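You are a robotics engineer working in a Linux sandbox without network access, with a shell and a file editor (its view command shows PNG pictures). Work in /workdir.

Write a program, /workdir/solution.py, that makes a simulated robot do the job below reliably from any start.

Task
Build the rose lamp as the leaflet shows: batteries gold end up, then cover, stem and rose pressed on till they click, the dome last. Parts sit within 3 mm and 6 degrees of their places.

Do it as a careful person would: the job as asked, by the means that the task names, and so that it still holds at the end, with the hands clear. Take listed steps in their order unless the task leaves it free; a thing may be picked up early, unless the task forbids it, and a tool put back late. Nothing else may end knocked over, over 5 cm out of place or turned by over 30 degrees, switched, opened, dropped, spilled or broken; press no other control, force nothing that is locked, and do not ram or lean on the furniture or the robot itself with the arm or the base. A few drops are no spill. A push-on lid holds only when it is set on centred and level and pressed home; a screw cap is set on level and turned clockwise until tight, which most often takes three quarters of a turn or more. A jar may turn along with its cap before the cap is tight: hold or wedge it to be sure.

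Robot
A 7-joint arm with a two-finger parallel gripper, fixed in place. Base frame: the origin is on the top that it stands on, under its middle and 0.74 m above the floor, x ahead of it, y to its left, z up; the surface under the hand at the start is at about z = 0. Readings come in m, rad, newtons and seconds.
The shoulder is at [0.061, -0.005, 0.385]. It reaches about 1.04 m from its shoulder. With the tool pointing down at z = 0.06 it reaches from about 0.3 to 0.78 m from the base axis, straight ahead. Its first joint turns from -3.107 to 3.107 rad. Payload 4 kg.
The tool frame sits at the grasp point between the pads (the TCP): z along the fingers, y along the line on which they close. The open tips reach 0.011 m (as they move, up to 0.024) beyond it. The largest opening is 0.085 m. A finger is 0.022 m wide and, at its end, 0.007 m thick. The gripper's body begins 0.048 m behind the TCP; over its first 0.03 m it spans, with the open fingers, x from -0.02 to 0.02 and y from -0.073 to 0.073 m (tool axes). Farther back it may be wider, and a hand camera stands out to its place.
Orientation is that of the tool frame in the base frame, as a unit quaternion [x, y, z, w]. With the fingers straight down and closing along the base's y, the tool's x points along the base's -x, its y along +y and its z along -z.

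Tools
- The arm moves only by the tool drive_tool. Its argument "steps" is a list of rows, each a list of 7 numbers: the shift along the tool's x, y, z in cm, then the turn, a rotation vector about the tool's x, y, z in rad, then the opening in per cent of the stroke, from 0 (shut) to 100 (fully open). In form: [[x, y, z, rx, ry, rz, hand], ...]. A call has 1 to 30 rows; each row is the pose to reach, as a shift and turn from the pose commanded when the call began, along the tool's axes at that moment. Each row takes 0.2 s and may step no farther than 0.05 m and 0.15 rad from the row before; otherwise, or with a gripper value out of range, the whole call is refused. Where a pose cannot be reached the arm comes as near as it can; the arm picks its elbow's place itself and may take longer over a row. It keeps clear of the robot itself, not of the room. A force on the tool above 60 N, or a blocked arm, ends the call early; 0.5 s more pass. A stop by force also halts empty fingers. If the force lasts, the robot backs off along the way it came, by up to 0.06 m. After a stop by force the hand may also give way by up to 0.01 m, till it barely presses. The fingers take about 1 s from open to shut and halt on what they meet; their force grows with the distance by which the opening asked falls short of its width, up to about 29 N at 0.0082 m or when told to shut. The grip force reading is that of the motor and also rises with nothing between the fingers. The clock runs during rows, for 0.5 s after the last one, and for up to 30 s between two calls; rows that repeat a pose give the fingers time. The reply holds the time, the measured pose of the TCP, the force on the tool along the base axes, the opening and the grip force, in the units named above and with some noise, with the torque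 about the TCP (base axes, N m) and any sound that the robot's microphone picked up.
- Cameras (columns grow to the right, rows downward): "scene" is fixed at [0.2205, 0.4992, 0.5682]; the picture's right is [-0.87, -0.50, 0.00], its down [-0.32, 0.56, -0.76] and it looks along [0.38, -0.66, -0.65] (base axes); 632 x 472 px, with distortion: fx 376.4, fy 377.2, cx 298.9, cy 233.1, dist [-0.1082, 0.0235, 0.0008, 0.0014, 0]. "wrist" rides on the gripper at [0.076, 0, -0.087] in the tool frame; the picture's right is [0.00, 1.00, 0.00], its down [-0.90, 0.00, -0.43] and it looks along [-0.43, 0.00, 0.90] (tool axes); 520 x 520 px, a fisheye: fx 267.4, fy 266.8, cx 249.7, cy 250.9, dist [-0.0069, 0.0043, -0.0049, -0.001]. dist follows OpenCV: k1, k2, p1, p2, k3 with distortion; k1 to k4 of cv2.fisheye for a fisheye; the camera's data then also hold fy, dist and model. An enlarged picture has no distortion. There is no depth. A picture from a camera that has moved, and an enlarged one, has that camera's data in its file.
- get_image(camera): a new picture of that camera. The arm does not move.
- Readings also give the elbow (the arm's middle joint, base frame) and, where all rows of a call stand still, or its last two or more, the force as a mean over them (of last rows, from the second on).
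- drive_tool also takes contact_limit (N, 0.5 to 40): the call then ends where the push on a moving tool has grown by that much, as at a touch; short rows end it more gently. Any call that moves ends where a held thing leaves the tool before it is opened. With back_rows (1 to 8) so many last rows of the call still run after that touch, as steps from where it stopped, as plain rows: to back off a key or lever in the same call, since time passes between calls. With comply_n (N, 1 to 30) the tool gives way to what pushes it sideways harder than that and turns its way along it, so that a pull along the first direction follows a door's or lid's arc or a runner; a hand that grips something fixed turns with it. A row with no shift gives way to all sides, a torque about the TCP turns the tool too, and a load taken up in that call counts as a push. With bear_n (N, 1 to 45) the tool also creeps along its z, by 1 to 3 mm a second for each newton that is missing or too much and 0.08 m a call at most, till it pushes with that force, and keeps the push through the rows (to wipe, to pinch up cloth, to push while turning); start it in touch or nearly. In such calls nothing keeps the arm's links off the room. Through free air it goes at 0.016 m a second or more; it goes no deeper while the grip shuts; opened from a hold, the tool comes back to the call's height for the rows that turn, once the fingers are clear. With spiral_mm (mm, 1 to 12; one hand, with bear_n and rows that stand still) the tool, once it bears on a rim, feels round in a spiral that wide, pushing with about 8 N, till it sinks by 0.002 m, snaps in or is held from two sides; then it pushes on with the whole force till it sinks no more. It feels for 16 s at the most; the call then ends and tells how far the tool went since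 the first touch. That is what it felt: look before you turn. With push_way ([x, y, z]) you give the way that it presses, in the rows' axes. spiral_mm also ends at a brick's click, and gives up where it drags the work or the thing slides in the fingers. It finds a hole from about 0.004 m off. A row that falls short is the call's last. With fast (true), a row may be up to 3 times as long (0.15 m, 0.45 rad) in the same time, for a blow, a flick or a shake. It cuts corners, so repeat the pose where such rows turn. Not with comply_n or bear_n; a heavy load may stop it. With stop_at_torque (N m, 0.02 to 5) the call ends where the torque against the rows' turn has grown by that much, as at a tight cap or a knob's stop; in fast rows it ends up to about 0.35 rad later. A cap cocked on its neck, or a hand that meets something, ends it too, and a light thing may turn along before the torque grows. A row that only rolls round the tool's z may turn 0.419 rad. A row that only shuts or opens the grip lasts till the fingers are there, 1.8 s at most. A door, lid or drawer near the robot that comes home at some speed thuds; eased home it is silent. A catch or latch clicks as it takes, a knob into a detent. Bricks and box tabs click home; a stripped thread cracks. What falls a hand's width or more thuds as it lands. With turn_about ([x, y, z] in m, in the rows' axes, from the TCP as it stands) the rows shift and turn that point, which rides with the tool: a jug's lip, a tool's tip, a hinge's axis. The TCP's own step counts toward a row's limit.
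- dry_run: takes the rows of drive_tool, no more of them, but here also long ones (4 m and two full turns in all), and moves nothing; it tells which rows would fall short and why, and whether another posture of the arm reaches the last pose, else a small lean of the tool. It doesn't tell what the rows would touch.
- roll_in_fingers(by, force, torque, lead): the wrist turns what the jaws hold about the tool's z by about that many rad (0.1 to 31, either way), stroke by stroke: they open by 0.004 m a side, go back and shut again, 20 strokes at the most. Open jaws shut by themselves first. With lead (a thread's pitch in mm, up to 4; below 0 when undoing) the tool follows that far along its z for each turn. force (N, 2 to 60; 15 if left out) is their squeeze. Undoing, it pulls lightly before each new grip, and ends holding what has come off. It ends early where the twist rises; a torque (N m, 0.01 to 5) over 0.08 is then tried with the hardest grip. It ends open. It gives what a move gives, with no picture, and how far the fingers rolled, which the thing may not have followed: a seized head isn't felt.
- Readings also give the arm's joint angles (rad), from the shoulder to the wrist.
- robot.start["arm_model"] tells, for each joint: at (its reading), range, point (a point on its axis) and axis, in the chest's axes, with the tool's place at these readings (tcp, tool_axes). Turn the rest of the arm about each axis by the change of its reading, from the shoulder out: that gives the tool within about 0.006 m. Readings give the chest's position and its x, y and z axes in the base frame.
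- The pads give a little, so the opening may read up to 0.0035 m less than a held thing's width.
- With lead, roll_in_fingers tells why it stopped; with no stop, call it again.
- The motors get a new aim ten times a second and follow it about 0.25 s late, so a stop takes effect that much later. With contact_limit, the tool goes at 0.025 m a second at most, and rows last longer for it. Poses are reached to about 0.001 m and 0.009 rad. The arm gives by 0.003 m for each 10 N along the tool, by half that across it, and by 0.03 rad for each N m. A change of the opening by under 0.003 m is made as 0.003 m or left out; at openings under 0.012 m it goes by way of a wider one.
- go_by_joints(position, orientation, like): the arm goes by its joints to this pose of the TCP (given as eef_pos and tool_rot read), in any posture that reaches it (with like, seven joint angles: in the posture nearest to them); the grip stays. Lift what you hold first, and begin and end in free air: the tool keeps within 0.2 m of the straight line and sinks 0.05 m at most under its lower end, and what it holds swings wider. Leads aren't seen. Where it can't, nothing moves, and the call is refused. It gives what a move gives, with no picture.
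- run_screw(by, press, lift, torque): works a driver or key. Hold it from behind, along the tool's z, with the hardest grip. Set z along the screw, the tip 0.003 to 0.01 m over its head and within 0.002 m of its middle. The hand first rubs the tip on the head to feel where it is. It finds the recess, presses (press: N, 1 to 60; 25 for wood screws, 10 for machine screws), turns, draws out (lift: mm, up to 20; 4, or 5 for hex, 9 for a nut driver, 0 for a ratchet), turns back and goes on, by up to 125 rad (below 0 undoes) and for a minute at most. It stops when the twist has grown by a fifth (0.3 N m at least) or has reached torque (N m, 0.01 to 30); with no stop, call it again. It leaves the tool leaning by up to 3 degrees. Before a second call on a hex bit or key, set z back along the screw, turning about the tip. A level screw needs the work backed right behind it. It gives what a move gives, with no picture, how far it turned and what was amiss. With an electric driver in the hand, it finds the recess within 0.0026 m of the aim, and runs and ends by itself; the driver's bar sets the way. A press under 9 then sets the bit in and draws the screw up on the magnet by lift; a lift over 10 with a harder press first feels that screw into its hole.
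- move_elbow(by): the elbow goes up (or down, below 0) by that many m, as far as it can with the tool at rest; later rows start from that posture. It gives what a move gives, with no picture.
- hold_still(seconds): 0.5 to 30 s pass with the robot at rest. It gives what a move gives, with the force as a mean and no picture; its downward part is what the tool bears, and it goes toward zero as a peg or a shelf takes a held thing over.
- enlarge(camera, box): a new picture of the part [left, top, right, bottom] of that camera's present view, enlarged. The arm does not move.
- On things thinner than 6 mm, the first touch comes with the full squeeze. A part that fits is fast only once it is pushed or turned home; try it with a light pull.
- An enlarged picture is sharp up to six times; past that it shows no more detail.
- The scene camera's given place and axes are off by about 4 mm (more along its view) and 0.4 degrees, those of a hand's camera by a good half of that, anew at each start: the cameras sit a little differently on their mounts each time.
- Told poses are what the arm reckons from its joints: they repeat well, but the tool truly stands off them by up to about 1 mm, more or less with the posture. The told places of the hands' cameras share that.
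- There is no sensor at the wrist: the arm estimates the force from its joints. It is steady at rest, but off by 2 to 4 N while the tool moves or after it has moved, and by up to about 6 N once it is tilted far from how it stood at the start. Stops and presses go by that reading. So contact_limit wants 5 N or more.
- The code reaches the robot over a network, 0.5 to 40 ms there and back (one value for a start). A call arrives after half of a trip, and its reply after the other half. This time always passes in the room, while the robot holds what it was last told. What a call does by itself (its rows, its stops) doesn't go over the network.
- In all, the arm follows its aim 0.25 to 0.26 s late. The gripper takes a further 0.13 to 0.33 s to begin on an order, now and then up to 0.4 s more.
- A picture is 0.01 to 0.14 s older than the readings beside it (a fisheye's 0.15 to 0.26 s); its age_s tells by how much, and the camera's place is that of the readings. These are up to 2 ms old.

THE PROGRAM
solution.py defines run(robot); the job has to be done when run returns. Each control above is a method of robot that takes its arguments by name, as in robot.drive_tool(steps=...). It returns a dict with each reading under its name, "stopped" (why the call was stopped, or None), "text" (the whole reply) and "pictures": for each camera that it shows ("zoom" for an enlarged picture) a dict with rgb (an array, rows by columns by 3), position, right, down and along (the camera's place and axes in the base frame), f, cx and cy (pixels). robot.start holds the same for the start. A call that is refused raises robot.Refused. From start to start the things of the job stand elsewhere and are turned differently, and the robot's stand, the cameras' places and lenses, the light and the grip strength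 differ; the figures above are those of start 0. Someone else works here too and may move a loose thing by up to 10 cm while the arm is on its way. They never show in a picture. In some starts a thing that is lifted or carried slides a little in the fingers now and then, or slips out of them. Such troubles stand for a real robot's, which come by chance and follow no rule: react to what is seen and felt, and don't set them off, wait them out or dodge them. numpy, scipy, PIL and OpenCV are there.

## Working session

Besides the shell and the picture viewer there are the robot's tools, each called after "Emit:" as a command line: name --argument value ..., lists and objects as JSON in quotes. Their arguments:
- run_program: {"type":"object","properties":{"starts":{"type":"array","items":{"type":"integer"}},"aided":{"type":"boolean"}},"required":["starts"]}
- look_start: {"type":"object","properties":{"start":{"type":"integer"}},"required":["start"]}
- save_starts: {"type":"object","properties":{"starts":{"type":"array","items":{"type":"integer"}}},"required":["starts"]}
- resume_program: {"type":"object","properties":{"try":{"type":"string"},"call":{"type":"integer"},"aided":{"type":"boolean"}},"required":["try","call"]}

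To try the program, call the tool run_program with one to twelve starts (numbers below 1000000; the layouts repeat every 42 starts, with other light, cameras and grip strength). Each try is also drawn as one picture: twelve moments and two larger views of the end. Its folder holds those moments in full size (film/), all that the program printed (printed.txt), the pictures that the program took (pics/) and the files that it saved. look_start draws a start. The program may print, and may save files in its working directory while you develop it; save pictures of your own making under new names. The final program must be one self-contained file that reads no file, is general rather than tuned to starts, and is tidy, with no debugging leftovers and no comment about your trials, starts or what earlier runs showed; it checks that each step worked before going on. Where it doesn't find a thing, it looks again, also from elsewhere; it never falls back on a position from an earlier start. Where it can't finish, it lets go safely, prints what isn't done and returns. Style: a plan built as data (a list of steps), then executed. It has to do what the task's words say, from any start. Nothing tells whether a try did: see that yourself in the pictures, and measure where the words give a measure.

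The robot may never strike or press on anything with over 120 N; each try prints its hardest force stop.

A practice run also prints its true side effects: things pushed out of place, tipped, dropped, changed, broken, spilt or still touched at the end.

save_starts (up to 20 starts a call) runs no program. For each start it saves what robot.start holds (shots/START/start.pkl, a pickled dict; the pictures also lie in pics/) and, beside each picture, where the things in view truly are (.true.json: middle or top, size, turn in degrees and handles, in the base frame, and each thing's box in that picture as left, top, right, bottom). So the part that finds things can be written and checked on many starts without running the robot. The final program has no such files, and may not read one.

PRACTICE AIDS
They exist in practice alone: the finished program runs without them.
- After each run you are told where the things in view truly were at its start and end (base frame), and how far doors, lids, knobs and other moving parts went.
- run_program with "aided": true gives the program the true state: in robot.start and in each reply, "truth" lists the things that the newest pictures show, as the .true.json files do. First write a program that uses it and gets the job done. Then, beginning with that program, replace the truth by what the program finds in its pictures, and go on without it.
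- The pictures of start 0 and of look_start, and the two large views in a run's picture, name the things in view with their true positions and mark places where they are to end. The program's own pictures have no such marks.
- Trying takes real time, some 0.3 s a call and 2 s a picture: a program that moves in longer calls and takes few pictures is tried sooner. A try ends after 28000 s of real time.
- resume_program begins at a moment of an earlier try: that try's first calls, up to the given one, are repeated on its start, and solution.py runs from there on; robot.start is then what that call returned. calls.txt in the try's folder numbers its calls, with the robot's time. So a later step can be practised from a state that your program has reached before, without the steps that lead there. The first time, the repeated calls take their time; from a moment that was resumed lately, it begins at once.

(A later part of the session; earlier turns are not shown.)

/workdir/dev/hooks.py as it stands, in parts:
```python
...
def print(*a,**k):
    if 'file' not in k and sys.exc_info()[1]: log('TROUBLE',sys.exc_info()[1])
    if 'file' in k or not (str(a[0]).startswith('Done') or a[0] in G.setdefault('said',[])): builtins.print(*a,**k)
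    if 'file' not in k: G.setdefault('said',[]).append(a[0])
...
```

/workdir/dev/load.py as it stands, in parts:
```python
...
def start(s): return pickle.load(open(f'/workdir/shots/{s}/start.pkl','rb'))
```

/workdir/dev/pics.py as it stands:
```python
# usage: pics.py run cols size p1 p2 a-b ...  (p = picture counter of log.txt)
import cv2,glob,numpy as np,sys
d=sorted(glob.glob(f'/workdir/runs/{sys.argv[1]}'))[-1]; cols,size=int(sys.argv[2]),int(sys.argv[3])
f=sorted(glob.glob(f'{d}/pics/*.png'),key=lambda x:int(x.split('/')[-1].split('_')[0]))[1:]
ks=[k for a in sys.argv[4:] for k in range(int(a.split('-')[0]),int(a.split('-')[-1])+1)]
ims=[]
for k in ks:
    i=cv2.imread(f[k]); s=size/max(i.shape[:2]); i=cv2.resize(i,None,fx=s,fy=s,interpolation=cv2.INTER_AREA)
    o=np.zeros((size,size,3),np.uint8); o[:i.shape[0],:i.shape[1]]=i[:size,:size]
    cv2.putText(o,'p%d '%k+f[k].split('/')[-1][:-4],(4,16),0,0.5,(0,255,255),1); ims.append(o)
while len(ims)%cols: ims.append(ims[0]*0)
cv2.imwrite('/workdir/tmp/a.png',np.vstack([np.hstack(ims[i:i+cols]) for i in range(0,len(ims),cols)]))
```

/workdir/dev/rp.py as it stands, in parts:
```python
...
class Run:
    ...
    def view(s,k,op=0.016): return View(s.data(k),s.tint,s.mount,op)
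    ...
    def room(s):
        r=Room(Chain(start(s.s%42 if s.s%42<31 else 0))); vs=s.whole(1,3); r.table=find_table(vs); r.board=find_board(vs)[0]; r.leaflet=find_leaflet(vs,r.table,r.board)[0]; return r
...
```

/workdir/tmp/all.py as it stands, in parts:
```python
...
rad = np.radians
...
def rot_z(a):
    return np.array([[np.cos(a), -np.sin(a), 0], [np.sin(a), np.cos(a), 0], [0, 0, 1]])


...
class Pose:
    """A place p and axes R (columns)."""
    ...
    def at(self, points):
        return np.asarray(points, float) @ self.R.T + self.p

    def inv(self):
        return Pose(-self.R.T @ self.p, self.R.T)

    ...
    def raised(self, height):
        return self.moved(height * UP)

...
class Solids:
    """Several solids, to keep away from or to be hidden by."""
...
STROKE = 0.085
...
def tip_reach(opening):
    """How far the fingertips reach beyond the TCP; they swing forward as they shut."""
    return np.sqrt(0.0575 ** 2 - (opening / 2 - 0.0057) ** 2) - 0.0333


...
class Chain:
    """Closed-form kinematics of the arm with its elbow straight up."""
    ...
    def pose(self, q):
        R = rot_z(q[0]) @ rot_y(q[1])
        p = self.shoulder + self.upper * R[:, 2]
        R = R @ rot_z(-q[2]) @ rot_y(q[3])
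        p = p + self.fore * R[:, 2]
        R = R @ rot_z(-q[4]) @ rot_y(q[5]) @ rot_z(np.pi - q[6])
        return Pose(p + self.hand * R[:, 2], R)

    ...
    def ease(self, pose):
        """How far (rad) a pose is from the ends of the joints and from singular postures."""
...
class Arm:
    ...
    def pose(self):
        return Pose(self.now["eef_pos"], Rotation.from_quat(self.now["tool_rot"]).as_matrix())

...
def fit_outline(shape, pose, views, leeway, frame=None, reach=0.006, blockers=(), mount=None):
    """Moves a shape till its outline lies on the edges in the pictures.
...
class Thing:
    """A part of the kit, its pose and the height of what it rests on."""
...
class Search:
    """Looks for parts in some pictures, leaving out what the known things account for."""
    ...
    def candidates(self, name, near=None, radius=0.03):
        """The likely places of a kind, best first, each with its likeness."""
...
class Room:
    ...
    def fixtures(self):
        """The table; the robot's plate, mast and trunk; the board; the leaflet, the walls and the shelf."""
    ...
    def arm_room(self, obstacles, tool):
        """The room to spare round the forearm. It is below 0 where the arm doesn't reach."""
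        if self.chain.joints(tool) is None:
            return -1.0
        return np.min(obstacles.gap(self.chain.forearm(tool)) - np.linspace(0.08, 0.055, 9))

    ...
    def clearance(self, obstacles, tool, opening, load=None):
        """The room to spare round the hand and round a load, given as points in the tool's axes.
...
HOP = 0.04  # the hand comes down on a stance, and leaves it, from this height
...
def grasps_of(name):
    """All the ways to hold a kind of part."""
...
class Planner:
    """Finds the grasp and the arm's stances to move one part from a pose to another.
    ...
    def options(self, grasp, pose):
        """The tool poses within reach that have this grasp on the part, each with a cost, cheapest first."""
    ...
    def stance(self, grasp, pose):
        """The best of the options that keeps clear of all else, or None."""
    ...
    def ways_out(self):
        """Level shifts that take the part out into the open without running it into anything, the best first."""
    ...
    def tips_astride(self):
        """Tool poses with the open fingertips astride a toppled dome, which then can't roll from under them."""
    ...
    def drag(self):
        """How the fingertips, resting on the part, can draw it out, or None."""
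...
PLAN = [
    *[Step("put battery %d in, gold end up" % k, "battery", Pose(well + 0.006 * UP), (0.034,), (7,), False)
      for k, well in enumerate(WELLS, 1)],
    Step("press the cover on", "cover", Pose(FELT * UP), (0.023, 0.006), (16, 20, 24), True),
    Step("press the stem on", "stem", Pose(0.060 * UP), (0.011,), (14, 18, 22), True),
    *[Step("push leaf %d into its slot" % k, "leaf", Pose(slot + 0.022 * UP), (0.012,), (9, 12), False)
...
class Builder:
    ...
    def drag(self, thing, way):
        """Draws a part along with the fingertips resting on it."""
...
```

```bash
cd /workdir && cat src/i_scout.py
```

```text
# ---------------------------------------------------------------- looking round

HIGH = 0.19  # at this height the empty hand passes over every part, wherever that stands
NARROW = 0.016  # fingers that are open this far hide little
Fit = namedtuple("Fit", "score likeness pose floor")


class Scout:
    """Takes the hand through the room and keeps what is known of the room true."""

    def __init__(self, robot):
        self.arm = Arm(robot)
        self.eye = Eye(self.arm)
        self.room = Room(self.arm.chain)
        self.calibrated = False
        self.searches = 0  # how often the whole table was searched in vain

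    def travel(self, goal, path=None):
        """Takes the tool to a pose by a clear way, and checks that it got there."""
        arm, room = self.arm, self.room
        path = path or room.route(arm.pose, goal, arm.opening)
        try:
            if path is None:
                raise Blocked("no clear way leads there")
            arm.sweep(path, room.leeway(path))
            if np.linalg.norm(arm.pose.p - goal.p) > 0.002:
                arm.go(goal)
            if np.linalg.norm(arm.pose.p - goal.p) > 0.005 or angle_between(arm.pose.R[0], goal.R[0]) > 0.05:
                raise Blocked("the arm did not get there")
        except Blocked:
            room.dead_ends.append(goal.at([0, 0, -arm.chain.hand]))
            raise

    def rise(self, height):
        """Goes straight up by this much, as far as the forearm has room."""
        arm, room = self.arm, self.room
        obstacles = Solids(room.fixtures())
        least = min(0, room.arm_room(obstacles, arm.pose))
        path = room.ascent(arm.pose, arm.pose.p[2] + height, 0.01)[1:]
        arm.follow(list(takewhile(lambda pose: room.arm_room(obstacles, pose) >= least, path)))

    def visit(self, point, distances, sights=(), thing=None, lowest=0.0):
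        """Goes to where the camera sees a point. Gives the line of sight, or None where there is no such place."""
        arm = self.arm
        for tool, _ in zip(self.room.viewpoints(point, distances, arm.pose, arm.opening, sights, thing), range(8)):
            path = self.room.route(arm.pose, tool, arm.opening, lowest)
            if path:
                self.travel(tool, path)
                return unit(point - tool.at(CAMERA.p))
        return None

    def masked(self, view):
        """A picture in which what is held counts as part of the hand, unless it is of glass."""
        room = self.room
        if room.held and room.held.name != "dome":
            room.held.pose = self.arm.pose @ room.grasp.tool.inv()
            view.hand += room.held.solids()
        return view

    def overviews(self, spots):
        """Whole pictures from high over some spots."""
        views = []
        for spot in spots:
            if self.visit(spot * [1, 1, 0], (0.22, 0.27, 0.32), lowest=HIGH) is not None:
                views.append(self.masked(self.eye.whole()))
        return views

    def close_views(self, thing, point, radius, count=2):
        """Enlarged pictures of the place round a point, from different sides."""
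        views, sights = [], []
        for k in range(count):
            distances = (0.19, 0.24) if k == 2 else (0.075, 0.1, 0.13, 0.17, 0.22, 0.3)
            far = np.linalg.norm((self.arm.pose.p - point)[:2]) > 0.15
            sight = self.visit(thing.middle if thing.toppled else point, distances, sights, thing, HIGH * far)
            if sight is not None:
                sights.append(sight)
                views.append(self.masked(self.eye.zoom(point, radius)))
        return views

    def find_fixtures(self):
        """Finds the table, the board and the leaflet, keeping above the leaflet and below the shelf."""
        arm, room, chain = self.arm, self.room, self.arm.chain
        pictures = arm.robot.start["pictures"]
        room.board, score = find_board([View(pictures["scene"]), self.eye.view(pictures["wrist"])])
        bearing = chain.inward(room.board.p if score > 0.5 else arm.pose.p) + np.pi
        arm.asked = NARROW
        views = []
        for reach, turns in ((0.5, (-0.25, 0.0, 0.25)), (0.38, (0.8, 0.4, -0.4, -0.8))):
            for turn in turns:
                spot = chain.shoulder * [1, 1, 0] + reach * level(bearing + turn) + 0.29 * UP
                station = Pose(spot, aim(chain.inward(spot) - 1.2 * np.sign(turn)))
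                arm.sweep(chain.arc(arm.pose, station, arm.q) + [station], 0.04)
                views.append(self.eye.whole())
            room.table = find_table(views)
            room.board, score = find_board(views)
            leaflet, other = find_leaflet(views, room.table, room.board)
            if min(score, other) > 0.55:
                room.leaflet = leaflet
                self.place_board(views)
                return views
        self.searches += 1
        raise Trouble("the parts board and the leaflet are not to be seen")

    def place_board(self, views):
        """Corrects the board's pose by its outline, and looks for it anew where that doesn't fit."""
        room, leeway = self.room, [0.005, 0.005, 1e-5, 1e-5, 1e-5, 0.03]
        blockers = [s for thing in room.things if thing is not room.held for s in thing.solids()]
        for again in (False, True) if views else ():
            pose, score = find_board(views) if again else (room.board, 1.0)
            pose, share = fit_outline(BOARD_SHAPE, pose, views, leeway, blockers=blockers)
            if score > 0.55 and share > 0.4:
                room.board = pose if pose.R[0] @ room.board.R[0] > 0 else pose.turned(np.pi)
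                return

    def search(self, views, thing=None):
        return Search(self.room, views, [other for other in self.room.things if other not in (thing, self.room.held)])

    def refit(self, thing, views, reach=0.005, mount=None, propped=False):
        """Corrects the pose of a resting thing by its outline. Gives the share of the outline that is seen.
        Its height and its tilt stay as they are, unless it may be propped on something."""
        turns = thing.name in ("base", "leaf") or abs(thing.pose.axis[2]) < 0.95
        yaw = (0.03 if thing.name == "base" else 0.15) if turns else 1e-4
        leeway = [0.004, 0.004, 0.004, 0.15, 0.15, yaw] if propped else [0.004, 0.004, 1e-5, 1e-4, 1e-4, yaw]
        pose, share = fit_outline(thing.kind.shape, thing.pose, views, leeway, Pose(thing.centre), reach,
                                  self.room.screens(thing), mount)
        if thing.name == "base":
            self.room.set_base(pose)
        thing.pose = pose
        return share

    def locate(self, thing, views):
        """Gives a thing the pose, of those near its own, that suits the pictures best in colours and outline.
        Tells how well the colours agree."""
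        search = self.search(views, thing)
        options = [search.polish(thing)] + search.candidates(thing.name, thing.middle, thing.radius + 0.03)
        options.sort(key=lambda pair: -pair[0])

        def try_out(pose, floor, propped=False):
            thing.pose, thing.floor = pose, floor
            share = self.refit(thing, views, 0.008 if thing.name == "base" else 0.005, propped=propped)
            likeness = search.likeness(thing)
            return Fit(likeness + share, likeness, thing.pose, floor)

        starts = [(other.pose, other.floor) for score, other in options[:5] if score >= 0.6 * options[0][0]]
        best = max((try_out(*start) for start in starts), key=lambda fit: fit.score)
        if thing.name != "base":
            rolls = (0.0, 0.5, -0.5) if thing.name == "leaf" and best.likeness < 0.85 else (0.0,)
            _, lifted = max((search.polish(Thing(thing.name, pose.turned(roll), floor), True)
                             for (pose, floor), roll in product(starts[:len(rolls)], rolls)), key=lambda pair: pair[0])
            if thing.name == "dome":  # the knob tells nothing of its tilt
                R = search.dome_axes(lifted.middle, range(0, 130, 2))
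                lifted.pose = Pose(lifted.middle - R[:, 2] * thing.kind.middle / 1000, R)
            free = max(try_out(best.pose, best.floor, True), try_out(lifted.pose, lifted.floor, True),
                       key=lambda fit: fit.score)
            ups = [fit.pose.R[2] if thing.name == "leaf" else fit.pose.axis for fit in (free, best)]
            tilt, lift = (0.25, 0.006) if thing.name == "rose" else (0.12, 0.003)  # uneven petals feign some of both
            differs = angle_between(*ups) > tilt or abs((free.pose.p - best.pose.p)[2]) > lift
            if differs and free.score > best.score + 0.1:
                best = free
        thing.pose, thing.floor = best.pose, best.floor
        return best.likeness

    def turn_base(self, views):
        """Finds how the base is turned: by its empty wells and slots, which are darker than what lies
        beside them, and by what stands in the others."""
        room, search = self.room, Search(self.room, views, [])
        fitted = room.fitted()
        shown = [thing for thing in fitted if thing.name == "leaf" or (thing.name == "battery" and not room.covered)]
        holes = [np.outer([1, 0.96, 1.04, 0.87, 1.13], slot) + FELT * UP for slot in SLOTS]
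        if not room.covered:
            holes += [np.array([rot_z(rad(turn)) @ well for turn in (0, -8, 8, -60, 60)]) + DECK * UP for well in WELLS]
        holes = [hole for hole in holes
                 if all(np.linalg.norm((hole[0] - thing.seat.p)[:2]) > 0.005 for thing in fitted)]
        poses = [Pose(room.base.pose.p, rot_z(yaw)) for yaw in rad(np.arange(0, 360, 2))]
        scores = np.array([sum(search.likeness(Thing(thing.name, pose @ thing.seat)) for thing in shown)
                           for pose in poses])
        for view, hole in product(views, holes):
            points = np.array([pose.at(hole) for pose in poses])
            hidden = Solids(view.hand + room.screens(room.base)).hide(view.pose.p, points.reshape(-1, 3))
            light = np.log(sample(hues(view.rgb)[2], view.pixels(points)))
            darker = np.clip(light[:, 3:].min(axis=1) - light[:, :3].min(axis=1), 0, 0.7)
            scores = scores + darker * ~hidden.reshape(len(poses), -1).any(axis=1) / len(views)
        room.set_base(poses[np.argmax(sum(np.roll(scores, k) for k in (-2, -1, 0, 1, 2)))])

    def turn_stem(self, stem, views):
        """Puts a lying stem the right way round: its light is paler and warmer in colour than its steel plug."""
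        def ivory(view, end):
            steps = np.linspace(-1, 1, 9)[:, None]
            across = unit(np.cross(stem.pose.axis, end - view.pose.p))
            pixels = view.pixels((end + 0.003 * steps * stem.pose.axis)[:, None] + 0.002 * steps * across)
            red, blue, light = (sample(image, pixels) for image in hues(view.rgb))
            return np.median(np.log(light)) + 3 * np.median(red - blue)

        ends, screens = stem.pose.at([0.005 * UP, 0.039 * UP]), self.room.screens(stem)
        views = [view for view in views if not Solids(view.hand + screens).hide(view.pose.p, ends).any()] or views
        if sum(ivory(view, ends[0]) - ivory(view, ends[1]) for view in views) > 0:
            stem.pose = stem.pose @ Pose(stem.length * UP, rot_y(np.pi))

    def dome_poses(self, dome, views):
        """How a dome over its seat may stand, by where its knob is seen. Off centre, it rides up and leans outward."""
        search = Search(self.room, views, [])
        guesses = [dome] + [other for _, other in search.candidates("dome", dome.middle, 0.05)]
        likeness, found = max((search.polish(guess, True) for guess in guesses), key=lambda pair: pair[0])
        foot = dome.pose.p + (found.middle - dome.middle) * [0.3, 0.3, 1]
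        return [Pose(foot, swing(UP, unit(found.middle - foot)))] if likeness > 0.35 else []

    def measure(self, thing):
        """Looks closely at a thing and corrects its pose. One that isn't there is forgotten.
        The first pictures of the base, from all sides, also show how the camera sits on its mount."""
        mount = self.eye.mount if thing.name == "base" and not self.calibrated else None
        before, fresh = thing.pose, not thing.views
        count = 4 if thing.name == "base" else 2 + min(thing.misses, 2)
        for tries_left in (2, 1, 0):
            aimed = thing.centre
            thing.views = views = self.close_views(thing, aimed, thing.radius + 0.015, count)
            likeness = self.locate(thing, views) if views else 0.0
            if likeness < 0.25:
                break
            if np.linalg.norm(thing.centre - aimed) > 0.012:
                continue
            if mount is not None:
                mount[:] = 0
                self.calibrated = self.refit(thing, views, 0.016, mount) > 0.5
                if tries_left and not self.calibrated:
                    continue
            if thing.name == "base":
                self.room.set_base(Pose(thing.pose.p, before.R))
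                if fresh or mount is not None or np.linalg.norm(thing.pose.p - before.p) > 0.003:
                    self.turn_base(views)
            if self.refit(thing, views, mount=mount) < 0.12 or likeness < 0.35:
                break
            if thing.name == "stem" and thing.lies:
                self.turn_stem(thing, views)
            return True
        self.room.things.remove(thing)
        return False

    def is_there(self, thing, view):
        """Whether a close picture shows a thing where it is thought to be, as far as it can tell."""
        search = self.search([view], thing)
        score, found = search.polish(thing)
        near = np.linalg.norm(found.middle - thing.middle) < 0.005
        return search.agreement(thing, view) is None or (score > 0.25 and near)

    def find_missing(self, views):
        """Adds the parts that the pictures show and the room lacks, and looks closely at the doubtful ones."""
        room, search, doubtful = self.room, self.search(views), []
        for name in KIT:
            for score, thing in search.candidates(name) if room.missing(name) else []:
                apart = all(Solids(other.solids()).gap(thing.middle[None])[0] > 0.004
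                            for other in room.things if other.seat is None and other is not room.held)
                if score > 0.28 and apart and room.missing(name):
                    room.things.append(thing)
                    search.accept(thing)
                    if score < 0.45 or name == "base" or thing.toppled or len(views) == 1:
                        doubtful.append(thing)
        for thing in doubtful:
            self.measure(thing)

    def take_stock(self):
        """Checks that the board and every part are where they were, and looks for whatever isn't."""
        room = self.room
        views = [] if room.leaflet else self.find_fixtures()
        resting = [thing for thing in room.things if thing.seat is None and thing is not room.held]
        if resting:
            views = self.overviews(spread([room.board.p] + [thing.centre for thing in resting], 0.2))
            self.place_board(views)
        for thing in resting:
            search = self.search(views, thing)
            if max((search.agreement(thing, view) or 0 for view in views), default=0) < 0.3:
                self.measure(thing)
        corners = room.board.at([[x * BOARD[0], y * BOARD[1], 0] for x, y in ((1, 1), (1, -1), (-1, -1), (-1, 1))])
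        for spots in (corners, None, room.table_spots(0.25), None, room.table_spots(0.15)):
            if not any(map(room.missing, KIT)):
                break
            views = [*views, *self.overviews([] if spots is None else spots)][-16:]
            self.find_missing([self.eye.scene()] if spots is None else views)
        self.searches += any(map(room.missing, KIT))
```

```bash
cd /workdir/dev && python3 pics.py 060_start363 6 260 125-148
```

```text
(no output)
```

View /workdir/tmp/a.png

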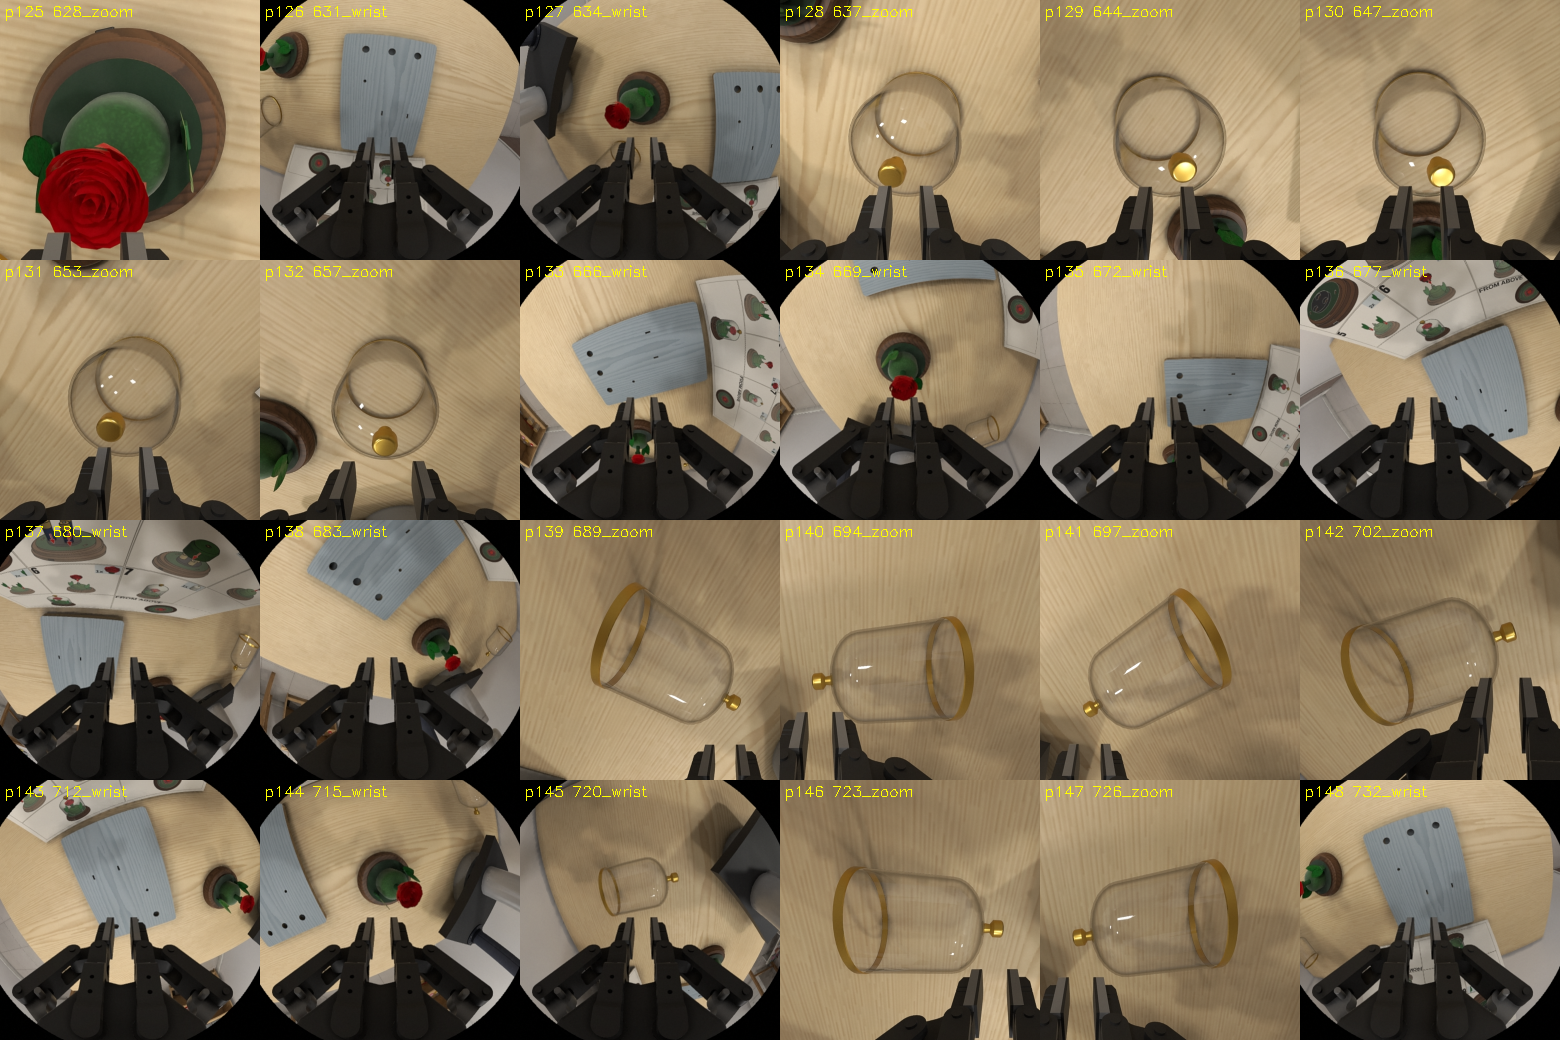

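```bash
cd /workdir && cat src/b_arm.py
```

```text
# ---------------------------------------------------------------- the arm

STROKE = 0.085
PAD = 0.011  # half the width of a finger
CAMERA = Pose([0.076, 0, -0.087], rot_y(-np.arcsin(0.43)) @ rot_z(np.pi / 2))


def tip_reach(opening):
    """How far the fingertips reach beyond the TCP; they swing forward as they shut."""
    return np.sqrt(0.0575 ** 2 - (opening / 2 - 0.0057) ** 2) - 0.0333


def hand_blocks(opening):
    """What the camera sees of the fingers and the palm, as blocks in the tool's axes."""
    y, z = opening / 2, tip_reach(opening)
    links = ((PAD, 0.007, 0.0, 0.038), (0.009, 0.014, 0.006, 0.04), (0.015, 0.031, 0.036, 0.06))
    blocks = [((-x, side * y, z - far), (x, side * (y + thick), z - near))
              for side in (-1, 1) for x, thick, near, far in links]
    return blocks + [((-0.02, -0.073, -0.095), (0.02, 0.073, -0.048))]


@lru_cache(maxsize=None)
def hand_points(opening):
    """Points on the hand, its camera and the wrist, and the room that each of them needs (drawn in mm)."""
    y, z = 500 * opening, 1000 * tip_reach(opening)
    wide = 63 + 0.25 * y
    finger = [(skin((-11, 11, y, y + 7, z), (-11, 11, y, y + 7, z - 38), 5), 0),
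              (skin((-7.5, 7.5, y + 7, y + 13, z - 6.5), (-13.5, 13.5, y + 7, y + 32, z - 45), 6), 0),
              (skin((-14, 14, y, y + 32, z - 45), (-20, 20, 0, wide, -70), 9), 1),
              (skin((-20, 20, 0, wide, -70), (-20, 20, 0, wide - 8, -88), 10), 1)]
    parts = finger + [(points * [1, -1, 1], room) for points, room in finger] + [
        (skin((-12, 12, -20, 20, -48), (-38, 38, -40, 40, -100), 9, True), 1),
        (skin((-38, 38, -38, 38, -100), (-38, 38, -38, 38, -200), 14, True), 3),
        (skin((-42, 42, -42, 42, -200), (-50, 50, -50, 50, -360), 22, True), 8),
        (skin((-55, -30, -18, 18, -84), (-55, -30, -18, 18, -121), 10), 1),
        (skin((72, 90, -15, 15, -83), (58, 98, -15, 15, -100), 9), 2),
        (skin((50, 98, -15, 15, -105), (33, 85, -15, 15, -125), 12), 2),
        (skin((33, 79, -46, 46, -132), (33, 79, -46, 46, -173), 14), 3)]
    return (np.vstack([points for points, _ in parts]) / 1000,
            np.concatenate([np.full(len(points), room / 1000) for points, room in parts]))


class Chain:
    """Closed-form kinematics of the arm with its elbow straight up."""

    def __init__(self, start):
        model = start["arm_model"]
        points = np.array(model["point"])
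        self.shoulder = np.array(start["chest position"]) + [points[0][0], points[0][1], 0.0]
        self.upper = np.linalg.norm(points[3] - points[1])
        self.fore = np.linalg.norm(points[5] - points[3])
        self.hand = np.linalg.norm(np.array(model["tcp"]) - points[5])
        self.low, self.high = np.array(model["range"]).T

    def pose(self, q):
        R = rot_z(q[0]) @ rot_y(q[1])
        p = self.shoulder + self.upper * R[:, 2]
        R = R @ rot_z(-q[2]) @ rot_y(q[3])
        p = p + self.fore * R[:, 2]
        R = R @ rot_z(-q[4]) @ rot_y(q[5]) @ rot_z(np.pi - q[6])
        return Pose(p + self.hand * R[:, 2], R)

    def joints(self, pose):
        """Joint angles for a tool pose, or None beyond the reach."""
        w = pose.p - self.hand * pose.axis - self.shoulder
        far = np.linalg.norm(w)
        bend = (far ** 2 - self.upper ** 2 - self.fore ** 2) / (2 * self.upper * self.fore)
        if abs(bend) >= 1:
            return None
        q1, q4 = np.arctan2(w[1], w[0]), np.arccos(bend)
        q2 = np.arccos(w[2] / far) - np.arctan2(self.fore * np.sin(q4), self.upper + self.fore * bend)
        M = (rot_z(q1) @ rot_y(q2 + q4)).T @ pose.R
        return np.array([q1, q2, 0.0, q4, -np.arctan2(M[1, 2], M[0, 2]), np.arccos(np.clip(M[2, 2], -1, 1)),
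                         wrap(np.pi - np.arctan2(M[2, 1], -M[2, 0]))])

    def stretch(self, pose):
        """The share of the arm's length that a pose takes."""
        return np.linalg.norm(pose.p - self.hand * pose.axis - self.shoulder) / (self.upper + self.fore)

    def ease(self, pose):
        """How far (rad) a pose is from the ends of the joints and from singular postures."""
        q = self.joints(pose)
        if q is None:
            return -1.0
        wrist = pose.p - self.hand * pose.axis - self.shoulder
        return min(np.min(q - self.low), np.min(self.high - q), q[3] - 0.25, q[5] - 0.15, 2.2 - abs(q[4]),
                   1.9 - abs(q[0]), 5 * (np.hypot(*wrist[:2]) - 0.2))

    def elbow(self, q):
        return self.shoulder + self.upper * (rot_z(q[0]) @ rot_y(q[1]))[:, 2]

    def forearm(self, pose):
        """Points from the elbow to the wrist."""
        return np.linspace(self.elbow(self.joints(pose)), pose.p - self.hand * pose.axis, 9)

    def stray(self, q):
        """How far the elbow is from its highest place."""
        upright = self.joints(self.pose(q))
        return 0.0 if upright is None else np.linalg.norm(self.elbow(q) - self.elbow(upright))

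    def nearest(self, q, pose):
        """The joint angles in which the arm, moving them as little as it can, gets from q to a pose nearby."""
        def towards(other):
            return np.concatenate([other.p - now.p, turn_of(other.R @ now.R.T)])

        now = self.pose(q)
        slope = np.column_stack([towards(self.pose(q + 1e-5 * e)) / 1e-5 for e in np.eye(7)])
        return q + np.linalg.pinv(slope, 0.01) @ towards(pose)

    def inward(self, point):
        """The heading from a point to the arm's base."""
        return float(np.arctan2(self.shoulder[1] - point[1], self.shoulder[0] - point[0]))

    def arc(self, a, b, qa=None):
        """Poses from a to b along which the joints turn evenly and the height changes evenly."""
        qa, qb = self.joints(a) if qa is None else qa, self.joints(b)
        if qa is None or qb is None:
            return None
        n = 1 + int(np.abs(qb - qa).max() / 0.25)
        while True:
            shares = np.linspace(0, 1, n + 1)
            path = [self.pose(qa + s * (qb - qa)) for s in shares]
            path = [pose.raised(a.p[2] + s * (b.p[2] - a.p[2]) - pose.p[2]) for s, pose in zip(shares, path)]
            longest = max(max(np.linalg.norm(u.p - v.p) / 0.035, np.linalg.norm(turn_of(u.R.T @ v.R)) / 0.13)
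                          for u, v in zip(path, path[1:]))
            if longest <= 1:
                return path[1:]
            n = int(n * longest) + 1


class Arm:
    """Moves the tool through poses and keeps the newest readings."""

    def __init__(self, robot):
        self.robot = robot
        self.chain = Chain(robot.start)
        self.now = robot.start
        self.asked = STROKE
        self.clicked = False
        self.knocks = 0

    @property
    def pose(self):
        return Pose(self.now["eef_pos"], Rotation.from_quat(self.now["tool_rot"]).as_matrix())

    @property
    def q(self):
        return np.array(self.now["joint angles"])

    @property
    def opening(self):
        return self.now["opening"]

    def take(self, reply):
        """Keeps the readings of a move. Tells why it was stopped, if it was."""
        self.now = reply
        self.clicked |= any(sound in str(reply.get("heard")) for sound in ("snap", "click"))
        if "left the tool" in (reply["stopped"] or ""):
            raise Trouble("the part slipped out of the fingers")
        return reply["stopped"]

    def drive(self, poses, **options):
        """One call through the poses."""
        back = self.pose.inv()
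        hand = float(np.clip(100 * self.asked / STROKE, 0, 100))
        steps = [[*map(float, 100 * step.p), *map(float, turn_of(step.R)), hand] for step in (back @ p for p in poses)]
        return self.take(self.robot.drive_tool(steps=steps, **options))

    def follow(self, path):
        """Drives through the poses, in as few calls as the rows' limits allow.
        Where the arm meets something, it goes back a little."""
        while path:
            here = self.pose
            path = line(here, path[0], 0.048, 0.145) + path[1:]
            n = 1
            while n < min(30, len(path)) and np.linalg.norm(turn_of(here.R.T @ path[n].R)) < 2.9:
                n += 1
            if self.drive(path[:n]):
                why, way = self.now["stopped"], [here] + path[:n]
                reached = np.argmin([np.linalg.norm(pose.at(CAMERA.p) - self.pose.at(CAMERA.p)) for pose in way])
                self.knocks += 1
                self.drive(line(self.pose, way[max(reached - 2, 0)]))
                raise Blocked("the arm was " + why)
            path = path[n:]

    def sweep(self, path, leeway):
        """Follows a path that turns the tool in free air only. The elbow strays as the tool turns, and is
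        brought back up before it has strayed farther than the leeway."""
        q, done = self.q, 0
        for k, (pose, after) in enumerate(zip(path, path[1:]), 1):
            q = self.chain.nearest(self.chain.nearest(q, pose), after)
            if self.chain.stray(q) > leeway and not np.allclose(pose.R, after.R, atol=1e-3):
                self.follow(path[done:k])
                self.raise_elbow()
                q, done = self.q, k
        self.follow(path[done:])

    def go(self, pose, stride=0.03):
        self.follow(line(self.pose, pose, stride) + [pose])

    def settle(self, pose):
        """Goes to a pose nearby as exactly as the arm can."""
        self.go(pose, 0.01)
        for _ in range(3):
            if np.linalg.norm(self.pose.p - pose.p) > 0.0003:
                self.follow([pose] * 2)

    def bear(self, force, path=None, **options):
        """Pushes straight down with this force, for a while or along a path."""
        way = [float(x) for x in -self.pose.R[2]]
        return self.drive(path or [self.pose] * 10, bear_n=force, push_way=way, **options)

    def feel(self, pose, limit, stride):
        """Creeps toward a pose till the push on the tool has grown by the limit. Tells whether it did."""
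        path = line(self.pose, pose, stride) + [pose]
        return any(self.drive(path[k:k + 30], contact_limit=limit) for k in range(0, len(path), 30))

    def raise_elbow(self):
        """Brings the elbow back up. The tool swings by a few millimetres meanwhile."""
        if self.chain.stray(self.q) > 0.08:
            self.take(self.robot.move_elbow(by=0.3))
        upright = self.chain.joints(self.pose)
        if self.chain.stray(self.q) > 0.012 and abs(upright[6] - self.q[6]) < np.pi:
            with suppress(self.robot.Refused):
                self.take(self.robot.go_by_joints(position=self.now["eef_pos"], orientation=self.now["tool_rot"],
                                                  like=[float(x) for x in upright]))

    def grip(self, opening):
        self.asked = min(opening, STROKE)
        self.drive([self.pose] * 2)
        return self.opening
```

```bash
cd /workdir/dev && cat > t363.py <<'E'
from rp import *
r=Run('060_start363'); room=r.room(); room.chain.shoulder
print('shoulder',room.chain.shoulder,'leaflet',room.leaflet.p,np.degrees(room.leaflet.yaw),'board',room.board.p)
base=Thing('base',Pose([0.317,0.156,0],rot_z(rad(-112)))); room.things.append(base)
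for st in PLAN[:-1]:
    t=Thing(st.part,base.pose@st.seat); t.seat=st.seat; room.things.append(t)
vs=[r.view(k) for k in range(139,143)]
c=Search(room,vs,room.things).candidates('dome',np.array([0.23,-0.214,0.05]),0.12)
dome=c[0][1]; room.things.append(dome)
dome.pose,sh=fit_outline(dome.kind.shape,dome.pose,vs,[0.004,0.004,1e-5,1e-4,1e-4,0.15],Pose(dome.centre),0.005)
print(c[0][0],sh,dome.centre,dome.pose.axis,'in leaflet axes',room.leaflet.inv().at(dome.centre))
pickle.dump((room.table,room.board.p,room.board.R,room.leaflet.p,room.leaflet.R,dome.pose.p,dome.pose.R),open('../tmp/r363.pkl','wb'))
P=Planner(room,dome)
print('stances',[ (P.stance(g,dome.pose) is not None, len(P.options(g,dome.pose))) for g in grasps_of('dome')])
ways=P.ways_out(); print(len(ways),np.array(ways[:8]))
hop=HOP+tip_reach(0)-tip_reach(STROKE)
for tool in list(P.tips_astride())[:20]:
    print(tool.p,tool.axis,'ease %.2f'%room.chain.ease(tool),'clr %.3f %.3f'%(room.clearance(P.obstacles,tool,STROKE),room.clearance(P.obstacles,tool.raised(hop),STROKE)),'arm %.3f'%room.arm_room(P.obstacles,tool),[round(room.arm_room(Solids([s]),tool),3) for s in room.fixtures()])
print(P.drag())
E
python3 t363.py
```

```text
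shoulder [0.06   0.0001 0.3847] leaflet [0.645 0.105 0.   ] -134.00000000000003 board [0.575 0.27  0.   ]
0.7497248184519186 0.2839506172839506 [ 0.229  -0.2114  0.052 ] [-0.7635  0.6457 -0.    ] in leaflet axes [ 0.5165 -0.0795  0.052 ]
stances [(False, 0), (False, 0), (False, 0), (False, 0), (False, 0), (False, 0), (False, 0), (False, 0), (False, 0), (False, 0), (False, 0), (False, 0), (False, 0), (False, 0), (False, 0), (False, 0), (False, 0), (False, 0), (False, 0)]
20 [[ 0.1386  0.0574  0.    ]
 [ 0.1848  0.0765  0.    ]
 [ 0.1414  0.1414  0.    ]
 [ 0.1386 -0.0574  0.    ]
 [ 0.      0.05    0.    ]
 [ 0.0191  0.0462  0.    ]
 [ 0.15    0.      0.    ]
 [ 0.2     0.      0.    ]]
[ 0.2378 -0.2188  0.0928] [ 0.  0. -1.] ease -0.08 clr -1.000 0.087 arm -0.010 [np.float64(0.347), np.float64(0.237), np.float64(0.338), np.float64(0.118), np.float64(0.422), np.float64(0.227), np.float64(0.157), np.float64(0.19), np.float64(-0.01)]
[ 0.2378 -0.2188  0.0928] [ 0.  0. -1.] ease -0.08 clr -1.000 0.087 arm -0.010 [np.float64(0.347), np.float64(0.237), np.float64(0.338), np.float64(0.118), np.float64(0.422), np.float64(0.227), np.float64(0.157), np.float64(0.19), np.float64(-0.01)]
[ 0.2645 -0.2414  0.0928] [ 0.  0. -1.] ease 0.02 clr -1.000 0.106 arm -0.017 [np.float64(0.347), np.float64(0.237), np.float64(0.342), np.float64(0.129), np.float64(0.419), np.float64(0.223), np.float64(0.162), np.float64(0.158), np.float64(-0.017)]
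[ 0.2645 -0.2414  0.0928] [ 0.  0. -1.] ease 0.02 clr -1.000 0.106 arm -0.017 [np.float64(0.347), np.float64(0.237), np.float64(0.342), np.float64(0.129), np.float64(0.419), np.float64(0.223), np.float64(0.162), np.float64(0.158), np.float64(-0.017)]
[ 0.243  -0.2126  0.092 ] [-0.1283 -0.1517 -0.9801] ease 0.05 clr -1.000 0.085 arm -0.017 [np.float64(0.34), np.float64(0.23), np.float64(0.328), np.float64(0.124), np.float64(0.359), np.float64(0.227), np.float64(0.222), np.float64(0.183), np.float64(-0.017)]
[ 0.2326 -0.225   0.092 ] [ 0.1283  0.1517 -0.9801] ease 0.11 clr -1.000 0.087 arm -0.005 [np.float64(0.34), np.float64(0.23), np.float64(0.351), np.float64(0.133), np.float64(0.48), np.float64(0.286), np.float64(0.096), np.float64(0.188), np.float64(-0.005)]
[ 0.2698 -0.2352  0.092 ] [-0.1283 -0.1517 -0.9801] ease 0.10 clr -1.000 0.106 arm -0.021 [np.float64(0.34), np.float64(0.23), np.float64(0.331), np.float64(0.135), np.float64(0.357), np.float64(0.199), np.float64(0.221), np.float64(0.163), np.float64(-0.021)]
[ 0.2593 -0.2476  0.092 ] [ 0.1283  0.1517 -0.9801] ease 0.18 clr -1.000 0.100 arm -0.014 [np.float64(0.34), np.float64(0.23), np.float64(0.356), np.float64(0.138), np.float64(0.474), np.float64(0.277), np.float64(0.105), np.float64(0.153), np.float64(-0.014)]
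[ 0.2326 -0.225   0.092 ] [ 0.1283  0.1517 -0.9801] ease 0.11 clr -1.000 0.087 arm -0.005 [np.float64(0.34), np.float64(0.23), np.float64(0.351), np.float64(0.133), np.float64(0.48), np.float64(0.286), np.float64(0.096), np.float64(0.188), np.float64(-0.005)]
[ 0.243  -0.2126  0.092 ] [-0.1283 -0.1517 -0.9801] ease 0.05 clr -1.000 0.085 arm -0.017 [np.float64(0.34), np.float64(0.23), np.float64(0.328), np.float64(0.124), np.float64(0.359), np.float64(0.227), np.float64(0.222), np.float64(0.183), np.float64(-0.017)]
[ 0.2593 -0.2476  0.092 ] [ 0.1283  0.1517 -0.9801] ease 0.18 clr -1.000 0.100 arm -0.014 [np.float64(0.34), np.float64(0.23), np.float64(0.356), np.float64(0.138), np.float64(0.474), np.float64(0.277), np.float64(0.105), np.float64(0.153), np.float64(-0.014)]
[ 0.2698 -0.2352  0.092 ] [-0.1283 -0.1517 -0.9801] ease 0.10 clr -1.000 0.106 arm -0.021 [np.float64(0.34), np.float64(0.23), np.float64(0.331), np.float64(0.135), np.float64(0.357), np.float64(0.199), np.float64(0.221), np.float64(0.163), np.float64(-0.021)]
[ 0.2443 -0.2243  0.0942] [-0.1517  0.1283 -0.9801] ease 0.29 clr -1.000 -1.000 arm -0.027 [np.float64(0.343), np.float64(0.233), np.float64(0.352), np.float64(0.138), np.float64(0.416), np.float64(0.217), np.float64(0.165), np.float64(0.123), np.float64(-0.027)]
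[ 0.2313 -0.2133  0.0942] [ 0.1517 -0.1283 -0.9801] ease -0.81 clr -1.000 0.077 arm -0.019 [np.float64(0.343), np.float64(0.233), np.float64(0.32), np.float64(0.088), np.float64(0.431), np.float64(0.282), np.float64(0.139), np.float64(0.181), np.float64(-0.019)]
[ 0.2711 -0.2469  0.0942] [-0.1517  0.1283 -0.9801] ease 0.38 clr -1.000 -1.000 arm -0.036 [np.float64(0.343), np.float64(0.233), np.float64(0.36), np.float64(0.144), np.float64(0.413), np.float64(0.211), np.float64(0.168), np.float64(0.088), np.float64(-0.036)]
[ 0.258  -0.2359  0.0942] [ 0.1517 -0.1283 -0.9801] ease -0.77 clr -1.000 0.092 arm -0.014 [np.float64(0.343), np.float64(0.233), np.float64(0.345), np.float64(0.115), np.float64(0.426), np.float64(0.253), np.float64(0.149), np.float64(0.186), np.float64(-0.014)]
[ 0.2313 -0.2133  0.0942] [ 0.1517 -0.1283 -0.9801] ease -0.81 clr -1.000 0.077 arm -0.019 [np.float64(0.343), np.float64(0.233), np.float64(0.32), np.float64(0.088), np.float64(0.431), np.float64(0.282), np.float64(0.139), np.float64(0.181), np.float64(-0.019)]
[ 0.2443 -0.2243  0.0942] [-0.1517  0.1283 -0.9801] ease -0.00 clr -1.000 -1.000 arm -0.027 [np.float64(0.343), np.float64(0.233), np.float64(0.352), np.float64(0.138), np.float64(0.416), np.float64(0.217), np.float64(0.165), np.float64(0.123), np.float64(-0.027)]
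[ 0.258  -0.2359  0.0942] [ 0.1517 -0.1283 -0.9801] ease -0.77 clr -1.000 0.092 arm -0.014 [np.float64(0.343), np.float64(0.233), np.float64(0.345), np.float64(0.115), np.float64(0.426), np.float64(0.253), np.float64(0.149), np.float64(0.186), np.float64(-0.014)]
[ 0.2711 -0.2469  0.0942] [-0.1517  0.1283 -0.9801] ease -0.00 clr -1.000 -1.000 arm -0.036 [np.float64(0.343), np.float64(0.233), np.float64(0.36), np.float64(0.144), np.float64(0.413), np.float64(0.211), np.float64(0.168), np.float64(0.088), np.float64(-0.036)]
None
```

```bash
cd /workdir && grep -h "end stray" runs/*/log.txt | awk '{print $NF}' | sort -n | head -30 | tr '\n' ' '; echo; grep -l "the arm was" runs/*/printed.txt | tr '\n' ' '; echo; cd dev; cat > t2.py <<'E'
from rp import *
c=Chain(start(0)); print(c.upper,c.fore,c.hand,c.low,c.high)
E
python3 t2.py; ls
```

```text
0.000 0.043 0.046 0.066 0.068 0.070 0.070 0.074 0.074 0.076 0.076 0.076 0.078 0.078 0.078 0.079 0.079 0.080 0.080 0.080 0.081 0.082 0.082 0.082 0.083 0.083 0.083 0.083 0.083 0.084 
runs/010_start10/printed.txt runs/010_start16/printed.txt runs/010_start21/printed.txt runs/010_start29/printed.txt runs/013_start3/printed.txt runs/016_start16/printed.txt runs/019_start16/printed.txt runs/021_start17/printed.txt runs/021_start65/printed.txt runs/035_start147/printed.txt runs/035_start148/printed.txt runs/043_start40/printed.txt runs/055_start353/printed.txt 
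0.420806154897953 0.31445662657988305 0.30950001615508843 [-3.0543 -2.1991 -3.0543  0.0349 -3.0543 -2.042  -3.0543] [3.0543 2.1991 3.0543 2.5307 3.0543 2.042  3.0543]
bat.py
bp.py
bright.py
col.py
dbg.py
domeonly.py
domet.py
dometest.py
dragt.py
drop.py
e1.py
e2.py
e3.py
e4.py
e5.py
e6.py
e7.py
ed.py
ev.sh
fit2.py
fitdims.py
flat.py
flip.py
forcedrag.py
fx.py
gain.py
grip.py
hold.py
hooks.py
hs.py
hs2.py
hs3.py
hs4.py
hs5.py
it.py
lg.sh
lib0.py
lie.py
lie2.py
lie3.py
load.py
mast.py
mc_dome.py
mont.py
ok.py
pics.py
prof.py
rosefault.py
rosewatch.py
rp.py
scenes.py
shelf.py
shelf2.py
slide.py
st.py
sum.sh
t1.py
t178.py
t2.py
t3.py
t337.py
t343.py
t353.py
t363.py
t4.py
t5.py
t55.py
t_98.py
t_98b.py
t_all.py
t_c.py
t_cal.py
t_cal2.py
t_cam.py
t_col.py
t_cov.py
t_drag.py
t_el.py
t_ends.py
t_ends2.py
t_ends3.py
t_find.py
t_h.py
t_hand.py
t_l.py
t_leaf.py
t_lf.py
t_lft.py
t_loc.py
t_loc2.py
t_map.py
t_o.py
t_plan.py
t_r.py
t_rim.py
t_rim2.py
t_rim3.py
t_rim4.py
t_rose.py
t_s.py
t_start.py
t_stat.py
t_tint.py
t_v.py
t_why.py
t_x.py
t_yaw.py
tint.py
tint2.py
tint3.py
tmap.py
topple.py
tspots.py
```

```bash
cd /workdir && cat dev/mc_dome.py; cat dev/shelf2.py | head -40; grep -H "end stray" runs/*/log.txt | awk '{print $NF,$1}' | sort -n | head -12; grep -h "the arm was" runs/0[2-6]*/printed.txt | cut -c1-200
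```

```text
from rp import *
from multiprocessing import Pool
import sys
def setup(name):
    R=Run(name); room=R.room(); T=truth(R.s%42) if os.path.exists(f'/workdir/shots/{R.s%42}') else None
    return room,T
def job(name):
    room,T=setup(name)
    if not T or 'lamp base' not in T or 'lamp dome' not in T: return []
    b=np.array(T['lamp base'][0]['centre'])*[1,1,0]; d=np.array(T['lamp dome'][0]['centre'])*[1,1,0]
    base=Thing('base',Pose(b)); base.views=[1]; room.things.append(base)
    for s in PLAN[:-1]:
        t=Thing(s.part,base.pose@s.seat); t.seat=s.seat; room.things.append(t)
    rng=np.random.default_rng(int(name[-3:])); out=[]; obst=Solids(room.solids()[1:])
    while len(out)<14:
        c=d+(b-d)*rng.uniform(0,1)+[*rng.normal(0,0.1,2),0]; yaw=rng.uniform(0,6.283)
        Rm=rot_z(yaw)@rot_y(np.pi/2); dome=Thing('dome',Pose(c+0.052*UP-Rm[:,2]*0.0715,Rm))
        if obst.gap(dome.pose.at(dome.points())).min()<0 or not room.on_table(c): continue
        room.things.append(dome); n=0; room.drags=[]
        while n<4:
            ok=any(Planner(room,dome,slack=s).next_move(None) for s in (0,0.003))
            if ok or not DRAG: break
            way=Planner(room,dome).drag()
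            if not way: break
            sh=way.shift; room.drags.append(sh); dome.pose=dome.pose.moved(sh); n+=1
        out.append((name,ok,n,np.round(c[:2],3),round(np.degrees(yaw)),np.round(room.leaflet.inv().at(dome.middle)[:2],3),round(float(np.linalg.norm((dome.middle-room.chain.shoulder)[:2])),2)))
        room.things.remove(dome)
    return out
DRAG=len(sys.argv)>1
if __name__=='__main__':
    names=[os.path.basename(x) for x in sorted(glob.glob('/workdir/runs/053_*')+glob.glob('/workdir/runs/049_*'))]
    with Pool(os.cpu_count()) as p: res=sum(p.map(job,names,1),[])
    print(len(res),'feasible',sum(r[1] for r in res),'with drags',sum(r[1] and r[2]>0 for r in res))
    for r in res:
        if not r[1] or r[2]>1: print(r)
from t_plan import *
ims=[]
for s in (3,4,10,29,17,24,7,13):
    r=world(s); v=View(start(s)['pictures']['scene']); im=v.rgb.copy()
    for (y,z),c in (((-0.02,0.70),(255,0,0)),((-0.02,0.74),(0,255,0)),((0.18,0.70),(0,0,255)),((0.18,0.0),(255,0,255))):
        P=r.leaflet.at([[x,y,z] for x in np.arange(-0.9,0.9,0.03)]); P=P[(P-v.pose.p)@v.pose.axis>0.5*np.linalg.norm(P-v.pose.p,axis=1)]
        for p in v.pixels(P): cv2.circle(im,(int(p[0]),int(p[1])),2,c,-1)
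    cv2.putText(im,str(s),(5,460),0,1,(255,255,0),2); ims.append(cv2.resize(im,(420,314),interpolation=cv2.INTER_AREA))
ims.append(ims[0]*0)
cv2.imwrite('/workdir/tmp/a.png',np.vstack([np.hstack(ims[i:i+3]) for i in (0,3,6)])[:,:,::-1])
0.000 runs/054_start353/log.txt:[0
0.043 runs/021_start17/log.txt:[423
0.046 runs/043_start40/log.txt:[767
0.066 runs/056_start337/log.txt:[301
0.068 runs/056_start347/log.txt:[354
0.070 runs/023_start43/log.txt:[1771
0.070 runs/046_start40/log.txt:[754
0.074 runs/024_start53/log.txt:[919
0.074 runs/056_start343/log.txt:[146
0.076 runs/034_start137/log.txt:[671
0.076 runs/038_start179/log.txt:[681
0.076 runs/057_start353/log.txt:[1750
Stopped: the arm was stopped: stopped in row 5: the arm was blocked (upper arm on something outside); the commanded pose is now the measured one. Not done: press the stem on; push leaf 1 into its slot
The hand could not get clear: the arm was stopped: stopped in row 2: the arm was blocked (upper arm on something outside); the commanded pose is now the measured one.
push leaf 1 into its slot: the arm was stopped: stopped in row 2: the arm was blocked (forearm on something outside); the commanded pose is now the measured one
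push leaf 1 into its slot: the arm was stopped: stopped in row 2: the arm was blocked; the commanded pose is now the measured one
push leaf 1 into its slot: the arm was stopped: stopped in row 2: the arm was blocked (forearm on something outside); the commanded pose is now the measured one
push leaf 1 into its slot: the arm was stopped: stopped in row 2: the arm was blocked; the commanded pose is now the measured one
push leaf 1 into its slot: the arm was stopped: stopped in row 2: the arm was blocked; the commanded pose is now the measured one
push leaf 1 into its slot: the arm was stopped: stopped in row 2: the force on the tool passed its limit at 60 N (the readings are from after the stop); the commanded pose is now the measured one
push leaf 1 into its slot: the arm was stopped: stopped in row 2: the arm was blocked (forearm on something outside); the commanded pose is now the measured one
push leaf 1 into its slot: the arm was stopped: stopped in row 2: the arm was blocked (forearm on something outside); the commanded pose is now the measured one
push leaf 1 into its slot: the arm was stopped: stopped in row 2: the arm was blocked; the commanded pose is now the measured one
push leaf 1 into its slot: the arm was stopped: stopped in row 2: the arm was blocked; the commanded pose is now the measured one
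push leaf 1 into its slot: the arm was stopped: stopped in row 2: the force on the tool passed its limit at 60 N (the readings are from after the stop); the commanded pose is now the measured one
push leaf 1 into its slot: the arm was stopped: stopped in row 1: the arm was blocked; the commanded pose is now the measured one
push leaf 1 into its slot: the arm was stopped: stopped in row 1: the arm was blocked; the commanded pose is now the measured one
push leaf 1 into its slot: the arm was stopped: stopped in row 1: the arm was blocked (forearm on something outside); the commanded pose is now the measured one
push leaf 1 into its slot: the arm was stopped: stopped in row 1: the force on the tool passed its limit at 60 N (the readings are from after the stop); the commanded pose is now the measured one
push leaf 1 into its slot: the arm was stopped: stopped in row 1: the arm was blocked; the commanded pose is now the measured one
The hand could not get clear: the arm was stopped: stopped in row 1: the arm was blocked; the commanded pose is now the measured one.
push leaf 1 into its slot: the arm was stopped in row 2: the arm was blocked; the commanded pose is now the measured one
The hand could not get clear: the arm was stopped in row 2: the arm was blocked; the commanded pose is now the measured one.
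push leaf 1 into its slot: the arm was stopped in row 2: the arm was blocked; the commanded pose is now the measured one
push leaf 1 into its slot: the arm was stopped in row 3: the arm was blocked; the commanded pose is now the measured one
set the dome over it all: the arm was stopped in row 8: the arm was blocked (upper arm on something outside); the commanded pose is now the measured one
set the dome over it all: the arm was stopped in row 2: the arm was blocked (upper arm on something outside); the commanded pose is now the measured one
set the dome over it all: the arm was stopped in row 6: the arm was blocked (hand on something outside); the commanded pose is now the measured one
```

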